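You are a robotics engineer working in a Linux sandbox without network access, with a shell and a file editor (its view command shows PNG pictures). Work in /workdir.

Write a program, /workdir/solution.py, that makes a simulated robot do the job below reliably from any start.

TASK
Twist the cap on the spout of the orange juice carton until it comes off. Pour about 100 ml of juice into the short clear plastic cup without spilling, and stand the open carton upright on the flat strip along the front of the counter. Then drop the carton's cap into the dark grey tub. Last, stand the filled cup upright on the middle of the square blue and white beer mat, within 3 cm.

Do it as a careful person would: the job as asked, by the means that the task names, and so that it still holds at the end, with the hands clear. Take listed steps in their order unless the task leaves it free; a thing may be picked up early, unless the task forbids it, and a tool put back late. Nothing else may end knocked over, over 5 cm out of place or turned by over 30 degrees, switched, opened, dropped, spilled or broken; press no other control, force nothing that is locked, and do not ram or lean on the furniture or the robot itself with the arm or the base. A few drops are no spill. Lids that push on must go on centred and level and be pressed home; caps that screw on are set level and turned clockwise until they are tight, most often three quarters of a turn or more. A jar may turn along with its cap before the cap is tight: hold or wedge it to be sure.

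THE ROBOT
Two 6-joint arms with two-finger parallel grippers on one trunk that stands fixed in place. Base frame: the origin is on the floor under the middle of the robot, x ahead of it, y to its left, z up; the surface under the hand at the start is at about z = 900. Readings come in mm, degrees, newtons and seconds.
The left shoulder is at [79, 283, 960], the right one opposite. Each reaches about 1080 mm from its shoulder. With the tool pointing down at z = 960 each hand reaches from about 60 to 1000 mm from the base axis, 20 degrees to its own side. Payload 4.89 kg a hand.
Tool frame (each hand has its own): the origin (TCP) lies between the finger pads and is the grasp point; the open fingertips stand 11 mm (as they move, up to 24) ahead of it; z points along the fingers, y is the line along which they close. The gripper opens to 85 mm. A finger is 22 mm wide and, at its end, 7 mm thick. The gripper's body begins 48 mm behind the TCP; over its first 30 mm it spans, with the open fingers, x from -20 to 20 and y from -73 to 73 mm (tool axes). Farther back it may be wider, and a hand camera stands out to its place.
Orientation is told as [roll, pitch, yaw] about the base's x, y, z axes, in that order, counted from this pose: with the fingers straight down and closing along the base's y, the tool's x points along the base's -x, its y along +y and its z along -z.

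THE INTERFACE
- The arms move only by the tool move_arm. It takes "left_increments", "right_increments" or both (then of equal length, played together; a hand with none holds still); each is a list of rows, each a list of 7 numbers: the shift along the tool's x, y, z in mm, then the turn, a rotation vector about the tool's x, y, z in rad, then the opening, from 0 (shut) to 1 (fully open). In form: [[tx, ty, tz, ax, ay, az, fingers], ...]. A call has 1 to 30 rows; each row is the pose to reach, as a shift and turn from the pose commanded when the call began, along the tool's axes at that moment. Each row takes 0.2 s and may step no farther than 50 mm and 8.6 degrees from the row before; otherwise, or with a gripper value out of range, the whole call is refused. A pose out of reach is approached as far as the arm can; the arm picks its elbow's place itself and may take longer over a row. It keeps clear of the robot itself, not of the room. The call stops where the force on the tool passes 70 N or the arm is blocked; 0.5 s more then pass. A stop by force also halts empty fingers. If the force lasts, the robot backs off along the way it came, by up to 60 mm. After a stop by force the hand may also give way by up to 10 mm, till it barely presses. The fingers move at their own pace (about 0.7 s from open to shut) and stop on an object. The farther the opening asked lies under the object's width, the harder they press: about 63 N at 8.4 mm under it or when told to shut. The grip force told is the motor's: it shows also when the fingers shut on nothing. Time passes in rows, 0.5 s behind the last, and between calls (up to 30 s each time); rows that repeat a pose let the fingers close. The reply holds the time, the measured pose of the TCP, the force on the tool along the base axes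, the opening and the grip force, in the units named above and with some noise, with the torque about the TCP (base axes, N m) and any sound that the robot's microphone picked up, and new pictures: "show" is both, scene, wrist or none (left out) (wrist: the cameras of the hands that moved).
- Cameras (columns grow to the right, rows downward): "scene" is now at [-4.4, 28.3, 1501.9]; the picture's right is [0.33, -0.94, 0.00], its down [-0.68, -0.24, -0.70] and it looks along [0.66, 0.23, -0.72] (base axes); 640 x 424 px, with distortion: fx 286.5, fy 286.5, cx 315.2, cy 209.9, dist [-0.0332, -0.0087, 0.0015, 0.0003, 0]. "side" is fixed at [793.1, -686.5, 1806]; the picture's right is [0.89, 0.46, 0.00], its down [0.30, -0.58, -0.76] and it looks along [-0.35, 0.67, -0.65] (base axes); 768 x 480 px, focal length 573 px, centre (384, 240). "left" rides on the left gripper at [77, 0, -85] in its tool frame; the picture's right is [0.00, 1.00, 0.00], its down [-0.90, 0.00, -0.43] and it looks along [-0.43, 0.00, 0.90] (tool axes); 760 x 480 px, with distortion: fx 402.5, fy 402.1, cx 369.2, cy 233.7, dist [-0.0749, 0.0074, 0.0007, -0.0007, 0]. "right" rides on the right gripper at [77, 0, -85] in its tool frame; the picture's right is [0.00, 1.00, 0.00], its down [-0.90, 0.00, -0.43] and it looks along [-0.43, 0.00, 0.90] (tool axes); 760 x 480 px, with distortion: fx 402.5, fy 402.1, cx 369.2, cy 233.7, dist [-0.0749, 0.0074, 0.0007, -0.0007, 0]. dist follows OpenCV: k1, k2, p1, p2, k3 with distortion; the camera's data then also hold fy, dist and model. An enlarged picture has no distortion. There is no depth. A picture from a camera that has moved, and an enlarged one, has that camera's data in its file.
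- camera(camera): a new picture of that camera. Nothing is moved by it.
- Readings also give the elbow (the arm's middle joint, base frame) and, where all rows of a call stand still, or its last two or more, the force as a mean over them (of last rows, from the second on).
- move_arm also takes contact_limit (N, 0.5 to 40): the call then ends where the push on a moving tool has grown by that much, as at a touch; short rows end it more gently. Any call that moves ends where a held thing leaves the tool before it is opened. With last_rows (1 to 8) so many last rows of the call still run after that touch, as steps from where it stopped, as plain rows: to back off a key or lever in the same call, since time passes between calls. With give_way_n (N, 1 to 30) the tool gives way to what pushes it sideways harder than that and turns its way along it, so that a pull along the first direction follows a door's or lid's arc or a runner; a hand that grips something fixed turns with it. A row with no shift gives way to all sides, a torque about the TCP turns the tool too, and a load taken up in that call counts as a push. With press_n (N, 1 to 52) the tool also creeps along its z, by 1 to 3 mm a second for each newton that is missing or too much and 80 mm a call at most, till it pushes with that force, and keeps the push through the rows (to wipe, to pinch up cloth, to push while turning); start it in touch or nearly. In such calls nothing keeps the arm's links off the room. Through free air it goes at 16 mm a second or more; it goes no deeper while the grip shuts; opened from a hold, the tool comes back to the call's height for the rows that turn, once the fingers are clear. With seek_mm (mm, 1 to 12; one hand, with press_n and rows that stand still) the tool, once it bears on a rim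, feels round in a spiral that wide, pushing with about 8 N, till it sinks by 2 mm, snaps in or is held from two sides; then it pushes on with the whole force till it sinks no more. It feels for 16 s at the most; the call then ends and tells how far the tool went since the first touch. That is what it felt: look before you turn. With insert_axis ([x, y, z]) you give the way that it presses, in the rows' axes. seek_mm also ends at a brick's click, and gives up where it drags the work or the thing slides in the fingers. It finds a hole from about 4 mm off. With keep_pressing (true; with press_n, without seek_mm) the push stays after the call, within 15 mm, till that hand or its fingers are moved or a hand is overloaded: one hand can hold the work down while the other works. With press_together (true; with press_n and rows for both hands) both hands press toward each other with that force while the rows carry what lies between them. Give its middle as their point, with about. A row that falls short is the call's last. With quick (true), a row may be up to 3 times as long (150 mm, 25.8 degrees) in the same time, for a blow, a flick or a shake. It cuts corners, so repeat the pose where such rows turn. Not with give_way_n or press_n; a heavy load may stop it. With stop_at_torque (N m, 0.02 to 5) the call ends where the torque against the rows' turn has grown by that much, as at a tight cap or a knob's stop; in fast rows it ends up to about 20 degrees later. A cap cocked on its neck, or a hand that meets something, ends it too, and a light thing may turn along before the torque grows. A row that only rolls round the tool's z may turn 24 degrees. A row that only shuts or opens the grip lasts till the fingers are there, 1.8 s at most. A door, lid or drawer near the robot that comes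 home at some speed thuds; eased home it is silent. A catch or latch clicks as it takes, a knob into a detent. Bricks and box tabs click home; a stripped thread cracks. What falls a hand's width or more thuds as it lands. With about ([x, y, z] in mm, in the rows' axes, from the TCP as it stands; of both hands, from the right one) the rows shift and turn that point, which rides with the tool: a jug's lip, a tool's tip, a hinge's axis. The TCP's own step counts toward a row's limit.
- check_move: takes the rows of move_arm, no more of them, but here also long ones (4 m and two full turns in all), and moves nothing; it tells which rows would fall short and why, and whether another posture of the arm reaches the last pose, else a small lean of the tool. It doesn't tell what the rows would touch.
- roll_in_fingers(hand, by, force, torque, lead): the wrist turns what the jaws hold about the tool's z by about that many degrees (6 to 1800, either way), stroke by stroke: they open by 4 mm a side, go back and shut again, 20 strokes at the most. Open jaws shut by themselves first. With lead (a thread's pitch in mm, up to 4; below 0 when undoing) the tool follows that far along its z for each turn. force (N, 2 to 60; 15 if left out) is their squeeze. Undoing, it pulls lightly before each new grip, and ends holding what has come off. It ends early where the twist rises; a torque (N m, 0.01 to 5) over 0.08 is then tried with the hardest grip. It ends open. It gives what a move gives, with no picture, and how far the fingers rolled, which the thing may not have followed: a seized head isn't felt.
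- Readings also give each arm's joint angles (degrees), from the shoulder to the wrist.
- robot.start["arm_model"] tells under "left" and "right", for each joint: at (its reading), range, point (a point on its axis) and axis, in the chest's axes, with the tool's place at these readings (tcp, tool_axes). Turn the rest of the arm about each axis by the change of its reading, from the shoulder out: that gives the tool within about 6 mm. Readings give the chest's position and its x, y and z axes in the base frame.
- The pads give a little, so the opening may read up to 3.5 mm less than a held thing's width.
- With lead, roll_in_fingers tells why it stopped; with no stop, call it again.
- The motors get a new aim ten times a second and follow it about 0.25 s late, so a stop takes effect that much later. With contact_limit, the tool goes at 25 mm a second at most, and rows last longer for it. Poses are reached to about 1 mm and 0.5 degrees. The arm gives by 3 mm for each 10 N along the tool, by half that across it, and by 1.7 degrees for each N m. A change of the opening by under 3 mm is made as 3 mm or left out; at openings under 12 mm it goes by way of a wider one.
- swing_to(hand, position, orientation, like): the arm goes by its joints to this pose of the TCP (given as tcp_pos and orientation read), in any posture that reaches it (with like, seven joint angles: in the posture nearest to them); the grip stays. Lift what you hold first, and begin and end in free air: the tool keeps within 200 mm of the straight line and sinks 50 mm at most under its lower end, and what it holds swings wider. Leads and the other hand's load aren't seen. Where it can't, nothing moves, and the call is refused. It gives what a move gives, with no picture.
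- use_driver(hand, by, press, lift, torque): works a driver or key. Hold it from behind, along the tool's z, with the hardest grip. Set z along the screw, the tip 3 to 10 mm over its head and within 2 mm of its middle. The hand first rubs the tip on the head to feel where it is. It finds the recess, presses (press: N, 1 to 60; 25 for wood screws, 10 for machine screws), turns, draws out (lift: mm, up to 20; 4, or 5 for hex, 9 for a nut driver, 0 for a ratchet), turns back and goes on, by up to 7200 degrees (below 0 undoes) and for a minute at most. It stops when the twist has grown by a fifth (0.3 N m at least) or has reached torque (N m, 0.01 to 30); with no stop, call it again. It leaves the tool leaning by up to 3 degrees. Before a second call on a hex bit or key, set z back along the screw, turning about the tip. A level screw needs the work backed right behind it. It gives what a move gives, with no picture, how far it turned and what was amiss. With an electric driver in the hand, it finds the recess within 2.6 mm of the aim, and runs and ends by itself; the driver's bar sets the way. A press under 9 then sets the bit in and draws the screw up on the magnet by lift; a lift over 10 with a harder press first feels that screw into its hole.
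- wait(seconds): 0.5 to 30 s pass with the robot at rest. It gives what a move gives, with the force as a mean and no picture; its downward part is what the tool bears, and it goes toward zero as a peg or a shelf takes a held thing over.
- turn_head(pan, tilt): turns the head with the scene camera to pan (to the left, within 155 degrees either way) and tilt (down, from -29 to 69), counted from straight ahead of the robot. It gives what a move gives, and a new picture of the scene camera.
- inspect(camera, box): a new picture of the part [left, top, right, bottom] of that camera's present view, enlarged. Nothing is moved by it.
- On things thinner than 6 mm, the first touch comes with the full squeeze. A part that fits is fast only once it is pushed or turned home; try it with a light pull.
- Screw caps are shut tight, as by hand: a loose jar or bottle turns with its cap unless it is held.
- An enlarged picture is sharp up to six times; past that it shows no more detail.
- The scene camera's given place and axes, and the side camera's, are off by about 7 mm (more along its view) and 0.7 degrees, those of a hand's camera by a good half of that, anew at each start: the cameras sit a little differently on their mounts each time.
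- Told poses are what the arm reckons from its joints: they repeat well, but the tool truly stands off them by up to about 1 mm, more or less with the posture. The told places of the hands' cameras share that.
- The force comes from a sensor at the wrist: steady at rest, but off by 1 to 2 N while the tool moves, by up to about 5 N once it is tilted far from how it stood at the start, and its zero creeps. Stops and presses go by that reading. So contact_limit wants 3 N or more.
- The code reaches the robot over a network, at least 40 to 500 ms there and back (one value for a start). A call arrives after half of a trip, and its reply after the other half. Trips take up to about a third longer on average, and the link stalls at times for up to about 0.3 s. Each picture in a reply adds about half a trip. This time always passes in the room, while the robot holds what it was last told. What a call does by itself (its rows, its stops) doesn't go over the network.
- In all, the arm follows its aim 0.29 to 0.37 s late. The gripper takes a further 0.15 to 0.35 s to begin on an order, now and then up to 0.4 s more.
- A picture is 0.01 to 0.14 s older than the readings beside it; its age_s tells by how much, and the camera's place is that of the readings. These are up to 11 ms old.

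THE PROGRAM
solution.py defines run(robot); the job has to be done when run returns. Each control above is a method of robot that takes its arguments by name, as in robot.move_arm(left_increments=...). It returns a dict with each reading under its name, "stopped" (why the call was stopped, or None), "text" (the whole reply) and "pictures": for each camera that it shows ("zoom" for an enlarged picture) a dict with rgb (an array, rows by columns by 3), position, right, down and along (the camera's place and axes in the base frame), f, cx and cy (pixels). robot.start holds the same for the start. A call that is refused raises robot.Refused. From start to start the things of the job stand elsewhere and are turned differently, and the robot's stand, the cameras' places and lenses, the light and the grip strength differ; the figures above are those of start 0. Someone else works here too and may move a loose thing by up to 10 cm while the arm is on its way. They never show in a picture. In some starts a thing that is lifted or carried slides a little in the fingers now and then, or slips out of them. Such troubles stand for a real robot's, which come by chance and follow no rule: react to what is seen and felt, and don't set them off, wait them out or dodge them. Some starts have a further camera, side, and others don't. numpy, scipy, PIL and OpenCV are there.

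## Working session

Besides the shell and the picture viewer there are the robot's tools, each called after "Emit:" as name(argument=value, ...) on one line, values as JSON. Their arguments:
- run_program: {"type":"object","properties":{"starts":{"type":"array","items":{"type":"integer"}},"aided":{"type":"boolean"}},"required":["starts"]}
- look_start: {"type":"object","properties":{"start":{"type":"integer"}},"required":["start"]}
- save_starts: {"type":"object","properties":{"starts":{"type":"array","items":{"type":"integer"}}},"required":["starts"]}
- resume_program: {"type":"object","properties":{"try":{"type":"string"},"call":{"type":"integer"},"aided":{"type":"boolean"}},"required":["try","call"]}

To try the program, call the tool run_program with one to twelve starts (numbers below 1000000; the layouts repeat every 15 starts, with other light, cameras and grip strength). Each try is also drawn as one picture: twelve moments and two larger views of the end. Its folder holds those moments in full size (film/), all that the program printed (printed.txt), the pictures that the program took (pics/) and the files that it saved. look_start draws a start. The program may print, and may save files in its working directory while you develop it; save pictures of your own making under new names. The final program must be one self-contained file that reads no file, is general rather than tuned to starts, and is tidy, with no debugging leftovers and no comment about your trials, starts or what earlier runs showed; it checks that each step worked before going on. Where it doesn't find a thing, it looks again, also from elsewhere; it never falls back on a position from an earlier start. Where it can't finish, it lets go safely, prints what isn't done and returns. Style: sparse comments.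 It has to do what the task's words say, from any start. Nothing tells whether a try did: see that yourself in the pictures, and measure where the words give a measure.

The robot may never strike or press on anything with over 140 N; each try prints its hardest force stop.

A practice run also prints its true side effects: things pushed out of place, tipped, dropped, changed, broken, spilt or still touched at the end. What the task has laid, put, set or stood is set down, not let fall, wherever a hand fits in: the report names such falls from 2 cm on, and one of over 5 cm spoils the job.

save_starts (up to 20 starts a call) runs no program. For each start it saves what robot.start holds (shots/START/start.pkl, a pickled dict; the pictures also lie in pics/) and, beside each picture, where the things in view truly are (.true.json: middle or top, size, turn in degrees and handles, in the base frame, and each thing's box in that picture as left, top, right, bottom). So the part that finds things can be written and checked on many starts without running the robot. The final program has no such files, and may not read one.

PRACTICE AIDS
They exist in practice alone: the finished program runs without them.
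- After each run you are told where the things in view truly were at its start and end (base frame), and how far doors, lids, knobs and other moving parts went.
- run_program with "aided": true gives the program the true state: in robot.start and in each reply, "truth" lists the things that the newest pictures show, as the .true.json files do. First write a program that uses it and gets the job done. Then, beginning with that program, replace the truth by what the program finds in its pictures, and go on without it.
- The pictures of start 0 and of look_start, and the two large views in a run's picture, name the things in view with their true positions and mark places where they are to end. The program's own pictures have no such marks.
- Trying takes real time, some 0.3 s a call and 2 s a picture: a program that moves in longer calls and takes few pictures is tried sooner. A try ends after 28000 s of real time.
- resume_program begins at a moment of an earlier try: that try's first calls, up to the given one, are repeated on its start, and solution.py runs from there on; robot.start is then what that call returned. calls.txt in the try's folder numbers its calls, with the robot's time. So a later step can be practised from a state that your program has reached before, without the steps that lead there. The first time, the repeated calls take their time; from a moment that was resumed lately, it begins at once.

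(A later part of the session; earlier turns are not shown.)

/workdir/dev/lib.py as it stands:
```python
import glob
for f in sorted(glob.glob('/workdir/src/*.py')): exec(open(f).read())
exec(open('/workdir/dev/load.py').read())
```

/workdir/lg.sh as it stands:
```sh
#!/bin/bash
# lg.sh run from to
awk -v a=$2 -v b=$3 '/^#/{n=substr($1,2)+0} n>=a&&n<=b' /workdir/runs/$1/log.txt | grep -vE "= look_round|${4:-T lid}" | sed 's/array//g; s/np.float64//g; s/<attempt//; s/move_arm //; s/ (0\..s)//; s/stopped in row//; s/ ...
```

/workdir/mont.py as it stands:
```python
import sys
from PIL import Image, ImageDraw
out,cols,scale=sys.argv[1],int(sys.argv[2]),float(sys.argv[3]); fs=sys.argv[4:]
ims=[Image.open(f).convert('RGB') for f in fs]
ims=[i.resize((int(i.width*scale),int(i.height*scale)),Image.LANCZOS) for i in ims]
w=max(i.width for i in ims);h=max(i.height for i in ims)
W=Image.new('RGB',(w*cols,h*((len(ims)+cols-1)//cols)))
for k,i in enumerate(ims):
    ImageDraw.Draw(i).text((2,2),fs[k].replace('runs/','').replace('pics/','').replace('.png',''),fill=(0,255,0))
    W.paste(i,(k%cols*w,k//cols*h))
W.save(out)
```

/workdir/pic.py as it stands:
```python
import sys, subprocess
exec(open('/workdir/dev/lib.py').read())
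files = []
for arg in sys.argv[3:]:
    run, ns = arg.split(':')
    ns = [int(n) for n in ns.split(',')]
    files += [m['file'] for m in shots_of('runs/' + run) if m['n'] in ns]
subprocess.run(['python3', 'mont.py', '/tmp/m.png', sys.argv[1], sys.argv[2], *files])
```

Emit:
run_program(starts=[100,101,102,103,104,105,106,107,108,109,110,111])

```text
start 100: the program ran to its end; ended at 377 s after 168 calls; force stops 0; side effects: none; picture: runs/024_start100/film.png
truly, at the start (base frame, mm): juice carton middle [441.0, 220.0, 1016.0], turned -58.0 degrees; plastic cup middle [944.0, 248.0, 933.0], turned -90.0 degrees; counter front strip top [360.0, -300.0, 900.0], turned -90.0 degrees; lid middle [441.0, 220.0, 1131.0], turned -58.0 degrees; scrap tub middle [427.0, 507.0, 938.0], turned -7.0 degrees; beer mat middle [434.0, 80.0, 901.0], turned -88.0 degrees; crown cap middle [415.0, 491.0, 907.0], turned -7.0 degrees; crown cap middle [447.0, 505.0, 907.0], turned -7.0 degrees; crown cap middle [419.0, 525.0, 907.0], turned -7.0 degrees; small block middle [656.0, 460.0, 922.0], turned -76.0 degrees
truly, at the end (base frame, mm): juice carton middle [339.0, 278.0, 1016.0], turned -22.0 degrees; plastic cup middle [434.0, 82.0, 940.0], turned -98.0 degrees; counter front strip top [360.0, -300.0, 900.0], turned -90.0 degrees; lid middle [412.0, 528.0, 915.0], turned 131.0 degrees; scrap tub middle [427.0, 507.0, 938.0], turned -7.0 degrees; beer mat middle [434.0, 80.0, 901.0], turned -88.0 degrees; crown cap middle [447.0, 504.0, 907.0], turned -6.0 degrees; crown cap middle [416.0, 488.0, 907.0], turned -9.0 degrees; crown cap middle [419.0, 525.0, 907.0], turned -7.0 degrees; small block middle [656.0, 460.0, 922.0], turned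 -76.0 degrees
truly, parts that move: sugar syrup pump slides from 0 (shut) to 13 (open) mm: -0 at the start, -0 to -0 on the way, -0 at the end; first lane key slides from 0 (shut) to 5 (open) mm: -0 at the start, -0 to -0 on the way, -0 at the end; second lane key slides from 0 (shut) to 5 (open) mm: -0 at the start, -0 to -0 on the way, -0 at the end; third lane key slides from 0 (shut) to 5 (open) mm: -0 at the start, -0 to -0 on the way, -0 at the end; first cup carrier slides from 0 (shut) to 395 (open) mm: 0 at the start, 0 to 0 on the way, 0 at the end; second cup carrier slides from 0 (shut) to 368 (open) mm: 0 at the start, 0 to 0 on the way, 0 at the end; third cup carrier slides from 0 (shut) to 318 (open) mm: 0 at the start, 0 to 0 on the way, 0 at the end
[#112] Poured about 93 ml.
[#153] The cup stands 2 mm from the middle of the mat.
[#153] Done.

start 101: the program ran to its end; ended at 321 s after 184 calls; force stops 0; side effects: none; picture: runs/024_start101/film.png
truly, at the start (base frame, mm): juice carton middle [424.0, 216.0, 1016.0], turned 120.0 degrees; plastic cup middle [994.0, 248.0, 933.0], turned -90.0 degrees; counter front strip top [410.0, -300.0, 900.0], turned -90.0 degrees; lid middle [424.0, 216.0, 1131.0], turned 120.0 degrees; scrap tub middle [357.0, 408.0, 938.0], turned 47.0 degrees; beer mat middle [494.0, -60.0, 901.0], turned -105.0 degrees
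truly, at the end (base frame, mm): juice carton middle [399.0, -260.0, 1016.0], turned 76.0 degrees; plastic cup middle [491.0, -57.0, 940.0], turned -128.0 degrees; counter front strip top [410.0, -300.0, 900.0], turned -90.0 degrees; lid middle [352.0, 408.0, 916.0], turned -4.0 degrees; scrap tub middle [357.0, 408.0, 938.0], turned 47.0 degrees; beer mat middle [494.0, -60.0, 901.0], turned -105.0 degrees; small block middle [534.0, 460.0, 922.0], turned -76.0 degrees; crown cap middle [371.0, 423.0, 907.0], turned 48.0 degrees; sugar syrup pump middle [822.0, 800.0, 1115.0], slid to -0.0 (shut 0.0, open 13.0)
truly, parts that move: sugar syrup pump slides from 0 (shut) to 13 (open) mm: -0 at the start, -0 to -0 on the way, -0 at the end; first lane key slides from 0 (shut) to 5 (open) mm: -0 at the start, -0 to -0 on the way, -0 at the end; second lane key slides from 0 (shut) to 5 (open) mm: -0 at the start, -0 to -0 on the way, -0 at the end; third lane key slides from 0 (shut) to 5 (open) mm: -0 at the start, -0 to -0 on the way, -0 at the end; first cup carrier slides from 0 (shut) to 395 (open) mm: 0 at the start, 0 to 0 on the way, 0 at the end; second cup carrier slides from 0 (shut) to 368 (open) mm: 0 at the start, 0 to 0 on the way, 0 at the end; third cup carrier slides from 0 (shut) to 318 (open) mm: 0 at the start, 0 to 0 on the way, 0 at the end; main switch turns from 0 (shut) to 90 (open) degrees: 0 at the start, 0 to 0 on the way, 0 at the end
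[#127] Poured about 104 ml.
[#169] The cup stands 7 mm from the middle of the mat.
[#169] Done.

start 102: the program ran to its end; ended at 381 s after 167 calls; force stops 0; side effects: none; picture: runs/024_start102/film.png
truly, at the start (base frame, mm): juice carton middle [398.0, 151.0, 1016.0], turned 155.0 degrees; plastic cup middle [994.0, 248.0, 933.0], turned -90.0 degrees; counter front strip top [410.0, -300.0, 900.0], turned -90.0 degrees; lid middle [398.0, 151.0, 1131.0], turned 155.0 degrees; scrap tub middle [437.0, 493.0, 938.0], turned 12.0 degrees; beer mat middle [464.0, -196.0, 901.0], turned -119.0 degrees
truly, at the end (base frame, mm): juice carton middle [400.0, -580.0, 1016.0], turned 24.0 degrees; plastic cup middle [467.0, -193.0, 940.0], turned -136.0 degrees; counter front strip top [410.0, -300.0, 900.0], turned -90.0 degrees; lid middle [436.0, 494.0, 916.0], turned 15.0 degrees; scrap tub middle [437.0, 493.0, 938.0], turned 12.0 degrees; beer mat middle [464.0, -196.0, 901.0], turned -119.0 degrees; small block middle [610.0, 532.0, 922.0], turned -76.0 degrees; sugar syrup pump middle [822.0, 800.0, 1115.0], slid to -0.0 (shut 0.0, open 13.0)
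truly, parts that move: sugar syrup pump slides from 0 (shut) to 13 (open) mm: -0 at the start, -0 to -0 on the way, -0 at the end; second lane key slides from 0 (shut) to 5 (open) mm: -0 at the start, -0 to -0 on the way, -0 at the end; first lane key slides from 0 (shut) to 5 (open) mm: -0 at the start, -0 to -0 on the way, -0 at the end; third lane key slides from 0 (shut) to 5 (open) mm: -0 at the start, -0 to -0 on the way, -0 at the end; first cup carrier slides from 0 (shut) to 395 (open) mm: 0 at the start, 0 to 0 on the way, 0 at the end; second cup carrier slides from 0 (shut) to 368 (open) mm: 0 at the start, 0 to 0 on the way, 0 at the end; third cup carrier slides from 0 (shut) to 318 (open) mm: 0 at the start, 0 to 0 on the way, 0 at the end; main switch turns from 0 (shut) to 90 (open) degrees: 0 at the start, 0 to 0 on the way, 0 at the end
[#108] Poured about 99 ml.
[#152] The cup stands 4 mm from the middle of the mat.
[#152] Done.

start 103: the program ran to its end; ended at 326 s after 184 calls; force stops 0; side effects: none; picture: runs/024_start103/film.png
truly, at the start (base frame, mm): juice carton middle [393.0, 198.0, 1016.0], turned -179.0 degrees; plastic cup middle [994.0, 248.0, 933.0], turned -90.0 degrees; counter front strip top [410.0, -300.0, 900.0], turned -90.0 degrees; lid middle [393.0, 198.0, 1131.0], turned -179.0 degrees; scrap tub middle [499.0, 406.0, 938.0], turned 64.0 degrees; beer mat middle [448.0, 14.0, 901.0], turned -125.0 degrees
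truly, at the end (base frame, mm): juice carton middle [420.0, -200.0, 1016.0], turned 82.0 degrees; plastic cup middle [453.0, 17.0, 940.0], turned -124.0 degrees; counter front strip top [410.0, -300.0, 900.0], turned -90.0 degrees; lid middle [497.0, 407.0, 916.0], turned -29.0 degrees; scrap tub middle [499.0, 406.0, 938.0], turned 64.0 degrees; beer mat middle [448.0, 14.0, 901.0], turned -125.0 degrees; small block middle [610.0, 499.0, 922.0], turned -76.0 degrees; sugar syrup pump middle [822.0, 800.0, 1115.0], slid to -0.0 (shut 0.0, open 13.0)
truly, parts that move: sugar syrup pump slides from 0 (shut) to 13 (open) mm: -0 at the start, -0 to -0 on the way, -0 at the end; second lane key slides from 0 (shut) to 5 (open) mm: -0 at the start, -0 to -0 on the way, -0 at the end; first lane key slides from 0 (shut) to 5 (open) mm: -0 at the start, -0 to -0 on the way, -0 at the end; third lane key slides from 0 (shut) to 5 (open) mm: -0 at the start, -0 to -0 on the way, -0 at the end; fourth lane key slides from 0 (shut) to 5 (open) mm: -0 at the start, -0 to -0 on the way, -0 at the end; first cup carrier slides from 0 (shut) to 395 (open) mm: 0 at the start, 0 to 0 on the way, -0 at the end; second cup carrier slides from 0 (shut) to 368 (open) mm: 0 at the start, 0 to 0 on the way, 0 at the end; third cup carrier slides from 0 (shut) to 318 (open) mm: 0 at the start, 0 to 0 on the way, 0 at the end
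[#130] Poured about 103 ml.
[#169] The cup stands 2 mm from the middle of the mat.
[#169] Done.

start 104: the program ran to its end; ended at 329 s after 193 calls; force stops 0; side effects: none; picture: runs/024_start104/film.png
truly, at the start (base frame, mm): juice carton middle [400.0, 193.0, 1016.0], turned -22.0 degrees; plastic cup middle [944.0, 248.0, 933.0], turned -90.0 degrees; counter front strip top [360.0, -300.0, 900.0], turned -90.0 degrees; lid middle [400.0, 193.0, 1131.0], turned -22.0 degrees; scrap tub middle [300.0, 493.0, 938.0], turned -24.0 degrees; beer mat middle [391.0, 53.0, 901.0], turned 94.0 degrees; crown cap middle [318.0, 485.0, 907.0], turned -24.0 degrees; crown cap middle [284.0, 481.0, 907.0], turned -24.0 degrees; small block middle [516.0, 460.0, 922.0], turned -76.0 degrees; crown cap middle [298.0, 513.0, 907.0], turned -24.0 degrees
truly, at the end (base frame, mm): juice carton middle [399.0, -579.0, 1016.0], turned -156.0 degrees; plastic cup middle [393.0, 53.0, 940.0], turned -98.0 degrees; counter front strip top [360.0, -300.0, 900.0], turned -90.0 degrees; lid middle [281.0, 512.0, 918.0], turned 12.0 degrees; scrap tub middle [300.0, 493.0, 938.0], turned -24.0 degrees; beer mat middle [391.0, 53.0, 901.0], turned 94.0 degrees; small block middle [516.0, 460.0, 922.0], turned -76.0 degrees; crown cap middle [318.0, 485.0, 907.0], turned -24.0 degrees; crown cap middle [306.0, 513.0, 907.0], turned -7.0 degrees; crown cap middle [284.0, 480.0, 907.0], turned -24.0 degrees
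truly, parts that move: sugar syrup pump slides from 0 (shut) to 13 (open) mm: -0 at the start, -0 to -0 on the way, -0 at the end; second lane key slides from 0 (shut) to 5 (open) mm: -0 at the start, -0 to -0 on the way, -0 at the end; first lane key slides from 0 (shut) to 5 (open) mm: -0 at the start, -0 to -0 on the way, -0 at the end; third lane key slides from 0 (shut) to 5 (open) mm: -0 at the start, -0 to -0 on the way, -0 at the end; first cup carrier slides from 0 (shut) to 395 (open) mm: 0 at the start, 0 to 0 on the way, 0 at the end; second cup carrier slides from 0 (shut) to 368 (open) mm: 0 at the start, 0 to 0 on the way, 0 at the end; third cup carrier slides from 0 (shut) to 318 (open) mm: 0 at the start, 0 to 0 on the way, 0 at the end; main switch turns from 0 (shut) to 90 (open) degrees: 0 at the start, 0 to 0 on the way, 0 at the end
[#136] Poured about 95 ml.
[#178] The cup stands 4 mm from the middle of the mat.
[#178] Done.

start 105: the program ran to its end; ended at 391 s after 169 calls; force stops 0; side effects: none; picture: runs/024_start105/film.png
truly, at the start (base frame, mm): juice carton middle [463.0, 150.0, 1016.0], turned -69.0 degrees; plastic cup middle [944.0, 248.0, 933.0], turned -90.0 degrees; counter front strip top [360.0, -300.0, 900.0], turned -90.0 degrees; lid middle [463.0, 150.0, 1131.0], turned -69.0 degrees; scrap tub middle [303.0, 469.0, 938.0], turned 64.0 degrees; beer mat middle [310.0, -140.0, 901.0], turned 140.0 degrees; crown cap middle [315.0, 453.0, 907.0], turned 64.0 degrees; crown cap middle [312.0, 487.0, 907.0], turned 64.0 degrees; crown cap middle [283.0, 467.0, 907.0], turned 64.0 degrees; small block middle [560.0, 528.0, 922.0], turned -76.0 degrees
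truly, at the end (base frame, mm): juice carton middle [380.0, -619.0, 1016.0], turned -162.0 degrees; plastic cup middle [310.0, -142.0, 940.0], turned -144.0 degrees; counter front strip top [360.0, -300.0, 900.0], turned -90.0 degrees; lid middle [293.0, 461.0, 914.0], turned 169.0 degrees; scrap tub middle [303.0, 469.0, 938.0], turned 64.0 degrees; beer mat middle [310.0, -140.0, 901.0], turned 140.0 degrees; small block middle [560.0, 528.0, 922.0], turned -76.0 degrees; crown cap middle [314.0, 490.0, 907.0], turned 61.0 degrees
truly, parts that move: sugar syrup pump slides from 0 (shut) to 13 (open) mm: -0 at the start, -0 to -0 on the way, -0 at the end; first lane key slides from 0 (shut) to 5 (open) mm: -0 at the start, -0 to -0 on the way, -0 at the end; third lane key slides from 0 (shut) to 5 (open) mm: -0 at the start, -0 to -0 on the way, -0 at the end; second lane key slides from 0 (shut) to 5 (open) mm: -0 at the start, -0 to -0 on the way, -0 at the end; first cup carrier slides from 0 (shut) to 395 (open) mm: 0 at the start, 0 to 0 on the way, -0 at the end; second cup carrier slides from 0 (shut) to 368 (open) mm: 0 at the start, 0 to 0 on the way, 0 at the end; third cup carrier slides from 0 (shut) to 318 (open) mm: 0 at the start, 0 to 0 on the way, 0 at the end; main switch turns from 0 (shut) to 90 (open) degrees: 0 at the start, 0 to 0 on the way, 0 at the end
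[#108] Poured about 98 ml.
[#154] The cup stands 4 mm from the middle of the mat.
[#154] Done.

start 106: the program ran to its end; ended at 296 s after 179 calls; force stops 0; side effects: none; picture: runs/024_start106/film.png
truly, at the start (base frame, mm): juice carton middle [483.0, 145.0, 1016.0], turned 53.0 degrees; plastic cup middle [994.0, 248.0, 933.0], turned -90.0 degrees; counter front strip top [410.0, -300.0, 900.0], turned -90.0 degrees; lid middle [483.0, 145.0, 1131.0], turned 53.0 degrees; scrap tub middle [375.0, 563.0, 938.0], turned -152.0 degrees; beer mat middle [328.0, -134.0, 901.0], turned -124.0 degrees
truly, at the end (base frame, mm): juice carton middle [442.0, -321.0, 1016.0], turned -25.0 degrees; plastic cup middle [325.0, -130.0, 940.0], turned -144.0 degrees; counter front strip top [410.0, -300.0, 900.0], turned -90.0 degrees; lid middle [378.0, 567.0, 916.0], turned -72.0 degrees; scrap tub middle [375.0, 563.0, 938.0], turned -152.0 degrees; beer mat middle [328.0, -134.0, 901.0], turned -124.0 degrees; small block middle [666.0, 460.0, 922.0], turned -76.0 degrees; sugar syrup pump middle [822.0, 800.0, 1115.0], slid to -0.0 (shut 0.0, open 13.0)
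truly, parts that move: sugar syrup pump slides from 0 (shut) to 13 (open) mm: -0 at the start, -0 to -0 on the way, -0 at the end; second lane key slides from 0 (shut) to 5 (open) mm: -0 at the start, -0 to -0 on the way, -0 at the end; first lane key slides from 0 (shut) to 5 (open) mm: -0 at the start, -0 to -0 on the way, -0 at the end; third lane key slides from 0 (shut) to 5 (open) mm: -0 at the start, -0 to -0 on the way, -0 at the end; first cup carrier slides from 0 (shut) to 395 (open) mm: 0 at the start, 0 to 0 on the way, 0 at the end; second cup carrier slides from 0 (shut) to 368 (open) mm: 0 at the start, 0 to 0 on the way, 0 at the end; third cup carrier slides from 0 (shut) to 318 (open) mm: 0 at the start, 0 to 0 on the way, 0 at the end; main switch turns from 0 (shut) to 90 (open) degrees: 0 at the start, 0 to 0 on the way, 0 at the end
[#123] Poured about 97 ml.
[#164] The cup stands 8 mm from the middle of the mat.
[#164] Done.

start 107: the program ran to its end; ended at 350 s after 186 calls; force stops 0; side effects: none; picture: runs/024_start107/film.png
truly, at the start (base frame, mm): juice carton middle [388.0, 111.0, 1016.0], turned 174.0 degrees; plastic cup middle [944.0, 198.0, 933.0], turned -90.0 degrees; counter front strip top [360.0, -350.0, 900.0], turned -90.0 degrees; lid middle [388.0, 111.0, 1131.0], turned 174.0 degrees; scrap tub middle [396.0, 241.0, 938.0], turned 123.0 degrees; beer mat middle [370.0, -105.0, 901.0], turned -177.0 degrees; crown cap middle [387.0, 223.0, 907.0], turned 123.0 degrees; crown cap middle [385.0, 258.0, 907.0], turned 123.0 degrees; crown cap middle [416.0, 242.0, 907.0], turned 123.0 degrees
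truly, at the end (base frame, mm): juice carton middle [380.0, -620.0, 1016.0], turned 18.0 degrees; plastic cup middle [380.0, -110.0, 940.0], turned -145.0 degrees; counter front strip top [360.0, -350.0, 900.0], turned -90.0 degrees; lid middle [395.0, 241.0, 916.0], turned -24.0 degrees; scrap tub middle [396.0, 241.0, 938.0], turned 123.0 degrees; beer mat middle [370.0, -105.0, 901.0], turned -177.0 degrees; small block middle [500.0, 410.0, 922.0], turned -76.0 degrees; sugar syrup pump middle [772.0, 750.0, 1115.0], slid to -0.0 (shut 0.0, open 13.0); crown cap middle [416.0, 242.0, 907.0], turned 123.0 degrees; sugar syrup bottle middle [790.0, 750.0, 992.0], turned -90.0 degrees
truly, parts that move: sugar syrup pump slides from 0 (shut) to 13 (open) mm: -0 at the start, -0 to -0 on the way, -0 at the end; second lane key slides from 0 (shut) to 5 (open) mm: -0 at the start, -0 to -0 on the way, -0 at the end; first lane key slides from 0 (shut) to 5 (open) mm: -0 at the start, -0 to -0 on the way, -0 at the end; third lane key slides from 0 (shut) to 5 (open) mm: -0 at the start, -0 to -0 on the way, -0 at the end; first cup carrier slides from 0 (shut) to 395 (open) mm: 0 at the start, 0 to 0 on the way, 0 at the end; second cup carrier slides from 0 (shut) to 368 (open) mm: 0 at the start, 0 to 0 on the way, 0 at the end; third cup carrier slides from 0 (shut) to 318 (open) mm: 0 at the start, 0 to 0 on the way, 0 at the end; fourth cup carrier slides from 0 (shut) to 319 (open) mm: 0 at the start, 0 to 0 on the way, 0 at the end
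[#126] Poured about 100 ml.
[#171] The cup stands 5 mm from the middle of the mat.
[#171] Done.

start 108: the program ran to its end; ended at 355 s after 180 calls; force stops 0; side effects: none; picture: runs/024_start108/film.png
truly, at the start (base frame, mm): juice carton middle [536.0, 209.0, 1016.0], turned 36.0 degrees; plastic cup middle [994.0, 298.0, 933.0], turned -90.0 degrees; counter front strip top [410.0, -250.0, 900.0], turned -90.0 degrees; lid middle [536.0, 209.0, 1131.0], turned 36.0 degrees; scrap tub middle [431.0, 561.0, 938.0], turned 120.0 degrees; beer mat middle [441.0, -160.0, 901.0], turned -56.0 degrees
truly, at the end (base frame, mm): juice carton middle [443.0, -402.0, 1016.0], turned -37.0 degrees; plastic cup middle [445.0, -164.0, 940.0], turned -138.0 degrees; counter front strip top [410.0, -250.0, 900.0], turned -90.0 degrees; lid middle [429.0, 560.0, 916.0], turned -65.0 degrees; scrap tub middle [431.0, 561.0, 938.0], turned 120.0 degrees; beer mat middle [441.0, -160.0, 901.0], turned -56.0 degrees; small block middle [610.0, 566.0, 922.0], turned -76.0 degrees
truly, parts that move: second lane key slides from 0 (shut) to 5 (open) mm: -0 at the start, -0 to -0 on the way, -0 at the end; first lane key slides from 0 (shut) to 5 (open) mm: -0 at the start, -0 to -0 on the way, -0 at the end; third lane key slides from 0 (shut) to 5 (open) mm: -0 at the start, -0 to -0 on the way, -0 at the end; first cup carrier slides from 0 (shut) to 395 (open) mm: 0 at the start, 0 to 0 on the way, -0 at the end; second cup carrier slides from 0 (shut) to 368 (open) mm: 0 at the start, 0 to 0 on the way, 0 at the end; third cup carrier slides from 0 (shut) to 318 (open) mm: 0 at the start, 0 to 0 on the way, 0 at the end; main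 switch turns from 0 (shut) to 90 (open) degrees: 0 at the start, 0 to 0 on the way, 0 at the end; fourth lane key slides from 0 (shut) to 5 (open) mm: -0 at the start, -0 to -0 on the way, -0 at the end
[#121] Poured about 101 ml.
[#165] The cup stands 4 mm from the middle of the mat.
[#165] Done.

start 109: the program ran to its end; ended at 350 s after 174 calls; force stops 0; side effects: none; picture: runs/024_start109/film.png
truly, at the start (base frame, mm): juice carton middle [515.0, 163.0, 1016.0], turned 39.0 degrees; plastic cup middle [994.0, 248.0, 933.0], turned -90.0 degrees; counter front strip top [410.0, -300.0, 900.0], turned -90.0 degrees; lid middle [515.0, 163.0, 1131.0], turned 39.0 degrees; scrap tub middle [504.0, 504.0, 938.0], turned -15.0 degrees; beer mat middle [434.0, -129.0, 901.0], turned -80.0 degrees
truly, at the end (base frame, mm): juice carton middle [441.0, -361.0, 1016.0], turned -31.0 degrees; plastic cup middle [436.0, -127.0, 940.0], turned -134.0 degrees; counter front strip top [410.0, -300.0, 900.0], turned -90.0 degrees; lid middle [502.0, 504.0, 916.0], turned -70.0 degrees; scrap tub middle [504.0, 504.0, 938.0], turned -15.0 degrees; beer mat middle [434.0, -129.0, 901.0], turned -80.0 degrees; small block middle [610.0, 530.0, 922.0], turned -76.0 degrees; sugar syrup pump middle [822.0, 800.0, 1115.0], slid to -0.0 (shut 0.0, open 13.0)
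truly, parts that move: sugar syrup pump slides from 0 (shut) to 13 (open) mm: -0 at the start, -0 to -0 on the way, -0 at the end; second lane key slides from 0 (shut) to 5 (open) mm: -0 at the start, -0 to -0 on the way, -0 at the end; first lane key slides from 0 (shut) to 5 (open) mm: -0 at the start, -0 to -0 on the way, -0 at the end; third lane key slides from 0 (shut) to 5 (open) mm: -0 at the start, -0 to -0 on the way, -0 at the end; first cup carrier slides from 0 (shut) to 395 (open) mm: 0 at the start, 0 to 0 on the way, 0 at the end; second cup carrier slides from 0 (shut) to 368 (open) mm: 0 at the start, 0 to 0 on the way, 0 at the end; third cup carrier slides from 0 (shut) to 318 (open) mm: 0 at the start, 0 to 0 on the way, 0 at the end; main switch turns from 0 (shut) to 90 (open) degrees: 0 at the start, 0 to 0 on the way, 0 at the end
[#117] Poured about 94 ml.
[#159] The cup stands 4 mm from the middle of the mat.
[#159] Done.

start 110: the program ran to its end; ended at 283 s after 148 calls; force stops 0; side effects: none; picture: runs/024_start110/film.png
truly, at the start (base frame, mm): juice carton middle [463.0, 182.0, 1016.0], turned 97.0 degrees; plastic cup middle [944.0, 248.0, 933.0], turned -90.0 degrees; counter front strip top [360.0, -300.0, 900.0], turned -90.0 degrees; lid middle [463.0, 182.0, 1131.0], turned 97.0 degrees; scrap tub middle [366.0, 571.0, 938.0], turned 116.0 degrees; beer mat middle [400.0, -84.0, 901.0], turned 36.0 degrees; small block middle [596.0, 460.0, 922.0], turned -76.0 degrees; crown cap middle [355.0, 554.0, 907.0], turned 116.0 degrees; crown cap middle [386.0, 570.0, 907.0], turned 116.0 degrees
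truly, at the end (base frame, mm): juice carton middle [299.0, 1.0, 1016.0], turned 30.0 degrees; plastic cup middle [502.0, 138.0, 938.0], turned -111.0 degrees; counter front strip top [360.0, -300.0, 900.0], turned -90.0 degrees; lid middle [323.0, 595.0, 914.0], turned -118.0 degrees; scrap tub middle [366.0, 571.0, 938.0], turned 116.0 degrees; beer mat middle [400.0, -84.0, 901.0], turned 36.0 degrees; small block middle [596.0, 460.0, 922.0], turned -76.0 degrees
truly, parts that move: sugar syrup pump slides from 0 (shut) to 13 (open) mm: -0 at the start, -0 to -0 on the way, -0 at the end; first lane key slides from 0 (shut) to 5 (open) mm: -0 at the start, -0 to -0 on the way, -0 at the end; second lane key slides from 0 (shut) to 5 (open) mm: -0 at the start, -0 to -0 on the way, -0 at the end; third lane key slides from 0 (shut) to 5 (open) mm: -0 at the start, -0 to -0 on the way, -0 at the end; first cup carrier slides from 0 (shut) to 395 (open) mm: 0 at the start, 0 to 0 on the way, 0 at the end; second cup carrier slides from 0 (shut) to 368 (open) mm: 0 at the start, 0 to 0 on the way, 0 at the end; third cup carrier slides from 0 (shut) to 318 (open) mm: 0 at the start, 0 to 0 on the way, 0 at the end
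[#72] Trying to twist off the cap: the cap slipped out of the fingers.
[#81] Trying to twist off the cap: the cap is not to be found.
[#90] Trying to twist off the cap: the cap is not to be found.
[#99] Trying to twist off the cap: the cap is not to be found.
[#108] Trying to twist off the cap: the cap is not to be found.
[#117] Trying to twist off the cap: the cap is not to be found.
[#122] Not done: twist off the cap; pour the juice; stand the carton on the strip; drop the cap into the tub; stand the cup on the mat

start 111: the program ran to its end; ended at 358 s after 178 calls; force stops 0; side effects: none; picture: runs/024_start111/film.png
truly, at the start (base frame, mm): juice carton middle [464.0, 202.0, 1016.0], turned 64.0 degrees; plastic cup middle [994.0, 248.0, 933.0], turned -90.0 degrees; counter front strip top [410.0, -300.0, 900.0], turned -90.0 degrees; lid middle [464.0, 202.0, 1131.0], turned 64.0 degrees; scrap tub middle [357.0, 428.0, 938.0], turned 88.0 degrees; beer mat middle [383.0, -82.0, 901.0], turned 168.0 degrees; crown cap middle [374.0, 418.0, 907.0], turned 88.0 degrees; crown cap middle [339.0, 418.0, 907.0], turned 88.0 degrees; crown cap middle [358.0, 448.0, 907.0], turned 88.0 degrees; small block middle [495.0, 460.0, 922.0], turned -76.0 degrees
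truly, at the end (base frame, mm): juice carton middle [442.0, -280.0, 1016.0], turned -20.0 degrees; plastic cup middle [390.0, -80.0, 940.0], turned -135.0 degrees; counter front strip top [410.0, -300.0, 900.0], turned -90.0 degrees; lid middle [351.0, 440.0, 916.0], turned -64.0 degrees; scrap tub middle [357.0, 428.0, 938.0], turned 88.0 degrees; beer mat middle [383.0, -82.0, 901.0], turned 168.0 degrees; small block middle [495.0, 460.0, 922.0], turned -76.0 degrees; sugar syrup pump middle [822.0, 800.0, 1115.0], slid to -0.0 (shut 0.0, open 13.0)
truly, parts that move: sugar syrup pump slides from 0 (shut) to 13 (open) mm: -0 at the start, -0 to -0 on the way, -0 at the end; second lane key slides from 0 (shut) to 5 (open) mm: -0 at the start, -0 to -0 on the way, -0 at the end; first lane key slides from 0 (shut) to 5 (open) mm: -0 at the start, -0 to -0 on the way, -0 at the end; third lane key slides from 0 (shut) to 5 (open) mm: -0 at the start, -0 to -0 on the way, -0 at the end; first cup carrier slides from 0 (shut) to 395 (open) mm: 0 at the start, 0 to 0 on the way, 0 at the end; second cup carrier slides from 0 (shut) to 368 (open) mm: 0 at the start, 0 to 0 on the way, 0 at the end; third cup carrier slides from 0 (shut) to 318 (open) mm: 0 at the start, 0 to 0 on the way, 0 at the end; main switch turns from 0 (shut) to 90 (open) degrees: 0 at the start, 0 to 0 on the way, 0 at the end
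[#120] Poured about 99 ml.
[#163] The cup stands 4 mm from the middle of the mat.
[#163] Done.
```

```bash
cd /workdir && ./lg.sh 024_start110 66 82; ./lg.sh 024_start110 117 123; python3 pic.py 2 0.8 024_start110:76,77
```

```text
#66 157.9 twist_cap<unscrew l [298.7, 2.8, 1165.8] F[-0.1, 0.5, 0.7] g50.4/0.1
#67 159.5 twist_cap<unscrew l [299.0, 1.6, 1148.4] F[-0.4, 0.6, 0.4] g50.4/0.2
#68 183.9 roll_in_fingers twist_cap<unscrew l [299.6, 0.9, 1157.1] F[0.0, 0.3, -0.7] g27.2/51.9 STOP it has come off its thread and is still held
#69 185.4 twist_cap<unscrew l [299.2, 0.9, 1171.7] F[0.0, 0.7, -0.2] g27.2/32.3
#70 186.7 twist_cap<unscrew l [299.1, 1.1, 1187.4] F[-0.7, 0.5, -0.4] g27.2/32.6
#71 191.3 travel<park_cap<unscrew l [453.5, 402.1, 1186.3] F[-0.3, 0.7, 0.5] g20.8/0.0 STOP  18 (left hand): the held thing left the tool; the commanded pose is now the m
#72 192.8 fingers<check_hold<travel l [453.3, 402.0, 1186.3] F[-0.2, 0.3, 0.28] g20.8/0.0
Trying to twist off the cap: the cap slipped out of the fingers.
#73 196.3 travel<twist_cap<unscrew l [299.6, 0.8, 1222.0] F[0.1, 0.7, 0.2] g50.1/0.1
#74 197.8 twist_cap<unscrew l [300.7, 0.8, 1176.0] F[-0.2, 0.1, 0.1] g50.1/0.1
      = find_caps []
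#75 202.6 travel<rest<pick_cap l [477.5, 451.4, 1269.4] F[-0.4, 0.0, 0.0] g50.1/0.1
#76 202.6 inspect zoom<cap_guesses<pick_cap
      = find_caps []
#77 202.6 inspect zoom<cap_guesses<pick_cap
      = find_caps []
#78 202.6 inspect zoom<cap_guesses<pick_cap
      = find_caps []
#79 202.6 inspect zoom<cap_guesses<pick_cap
      = find_caps []
#80 202.6 inspect zoom<cap_guesses<pick_cap
      = find_caps []
#81 207.2 travel<pick_cap<unscrew l [454.1, 402.1, 1010.1] F[-0.2, 0.3, 0.2] g54.9/0.0
      = find_caps []
Trying to twist off the cap: the cap is not to be found.
#82 211.9 travel<twist_cap<unscrew l [298.8, 1.1, 1219.8] F[0.1, 0.9, 0.4] g50.1/0.0
#117 269.2 travel<pick_cap<unscrew l [453.4, 401.1, 1009.9] F[-0.1, -0.2, 0.6] g54.9/0.1
      = find_caps []
Trying to twist off the cap: the cap is not to be found.
#118 272.0 travel<rest<let_go l [480.3, 450.8, 1270.2] F[-0.2, 0.0, 0.0] g54.9/0.0
#119 273.4 let_go r [300.4, 1.2, 1025.4] F[0.4, 3.7, -1.8] g66.8/40.5 STOP  3 (right hand): touch
#120 275.3 fingers<release<back_off r [300.4, 1.2, 1025.4] F[-0.18, 3.06, -1.96] g85.2/0.0
#121 277.4 back_off<rest<let_go r [231.2, -39.6, 1035.3] F[-0.5, 3.0, -1.9] g85.2/0.0
#122 283.2 travel<rest<let_go r [590.0, -459.0, 1250.2] F[0.3, 1.8, -1.0] g85.2/0.0
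Not done: twist off the cap; pour the juice; stand the carton on the strip; drop the cap into the tub; stand the cup on the mat
```

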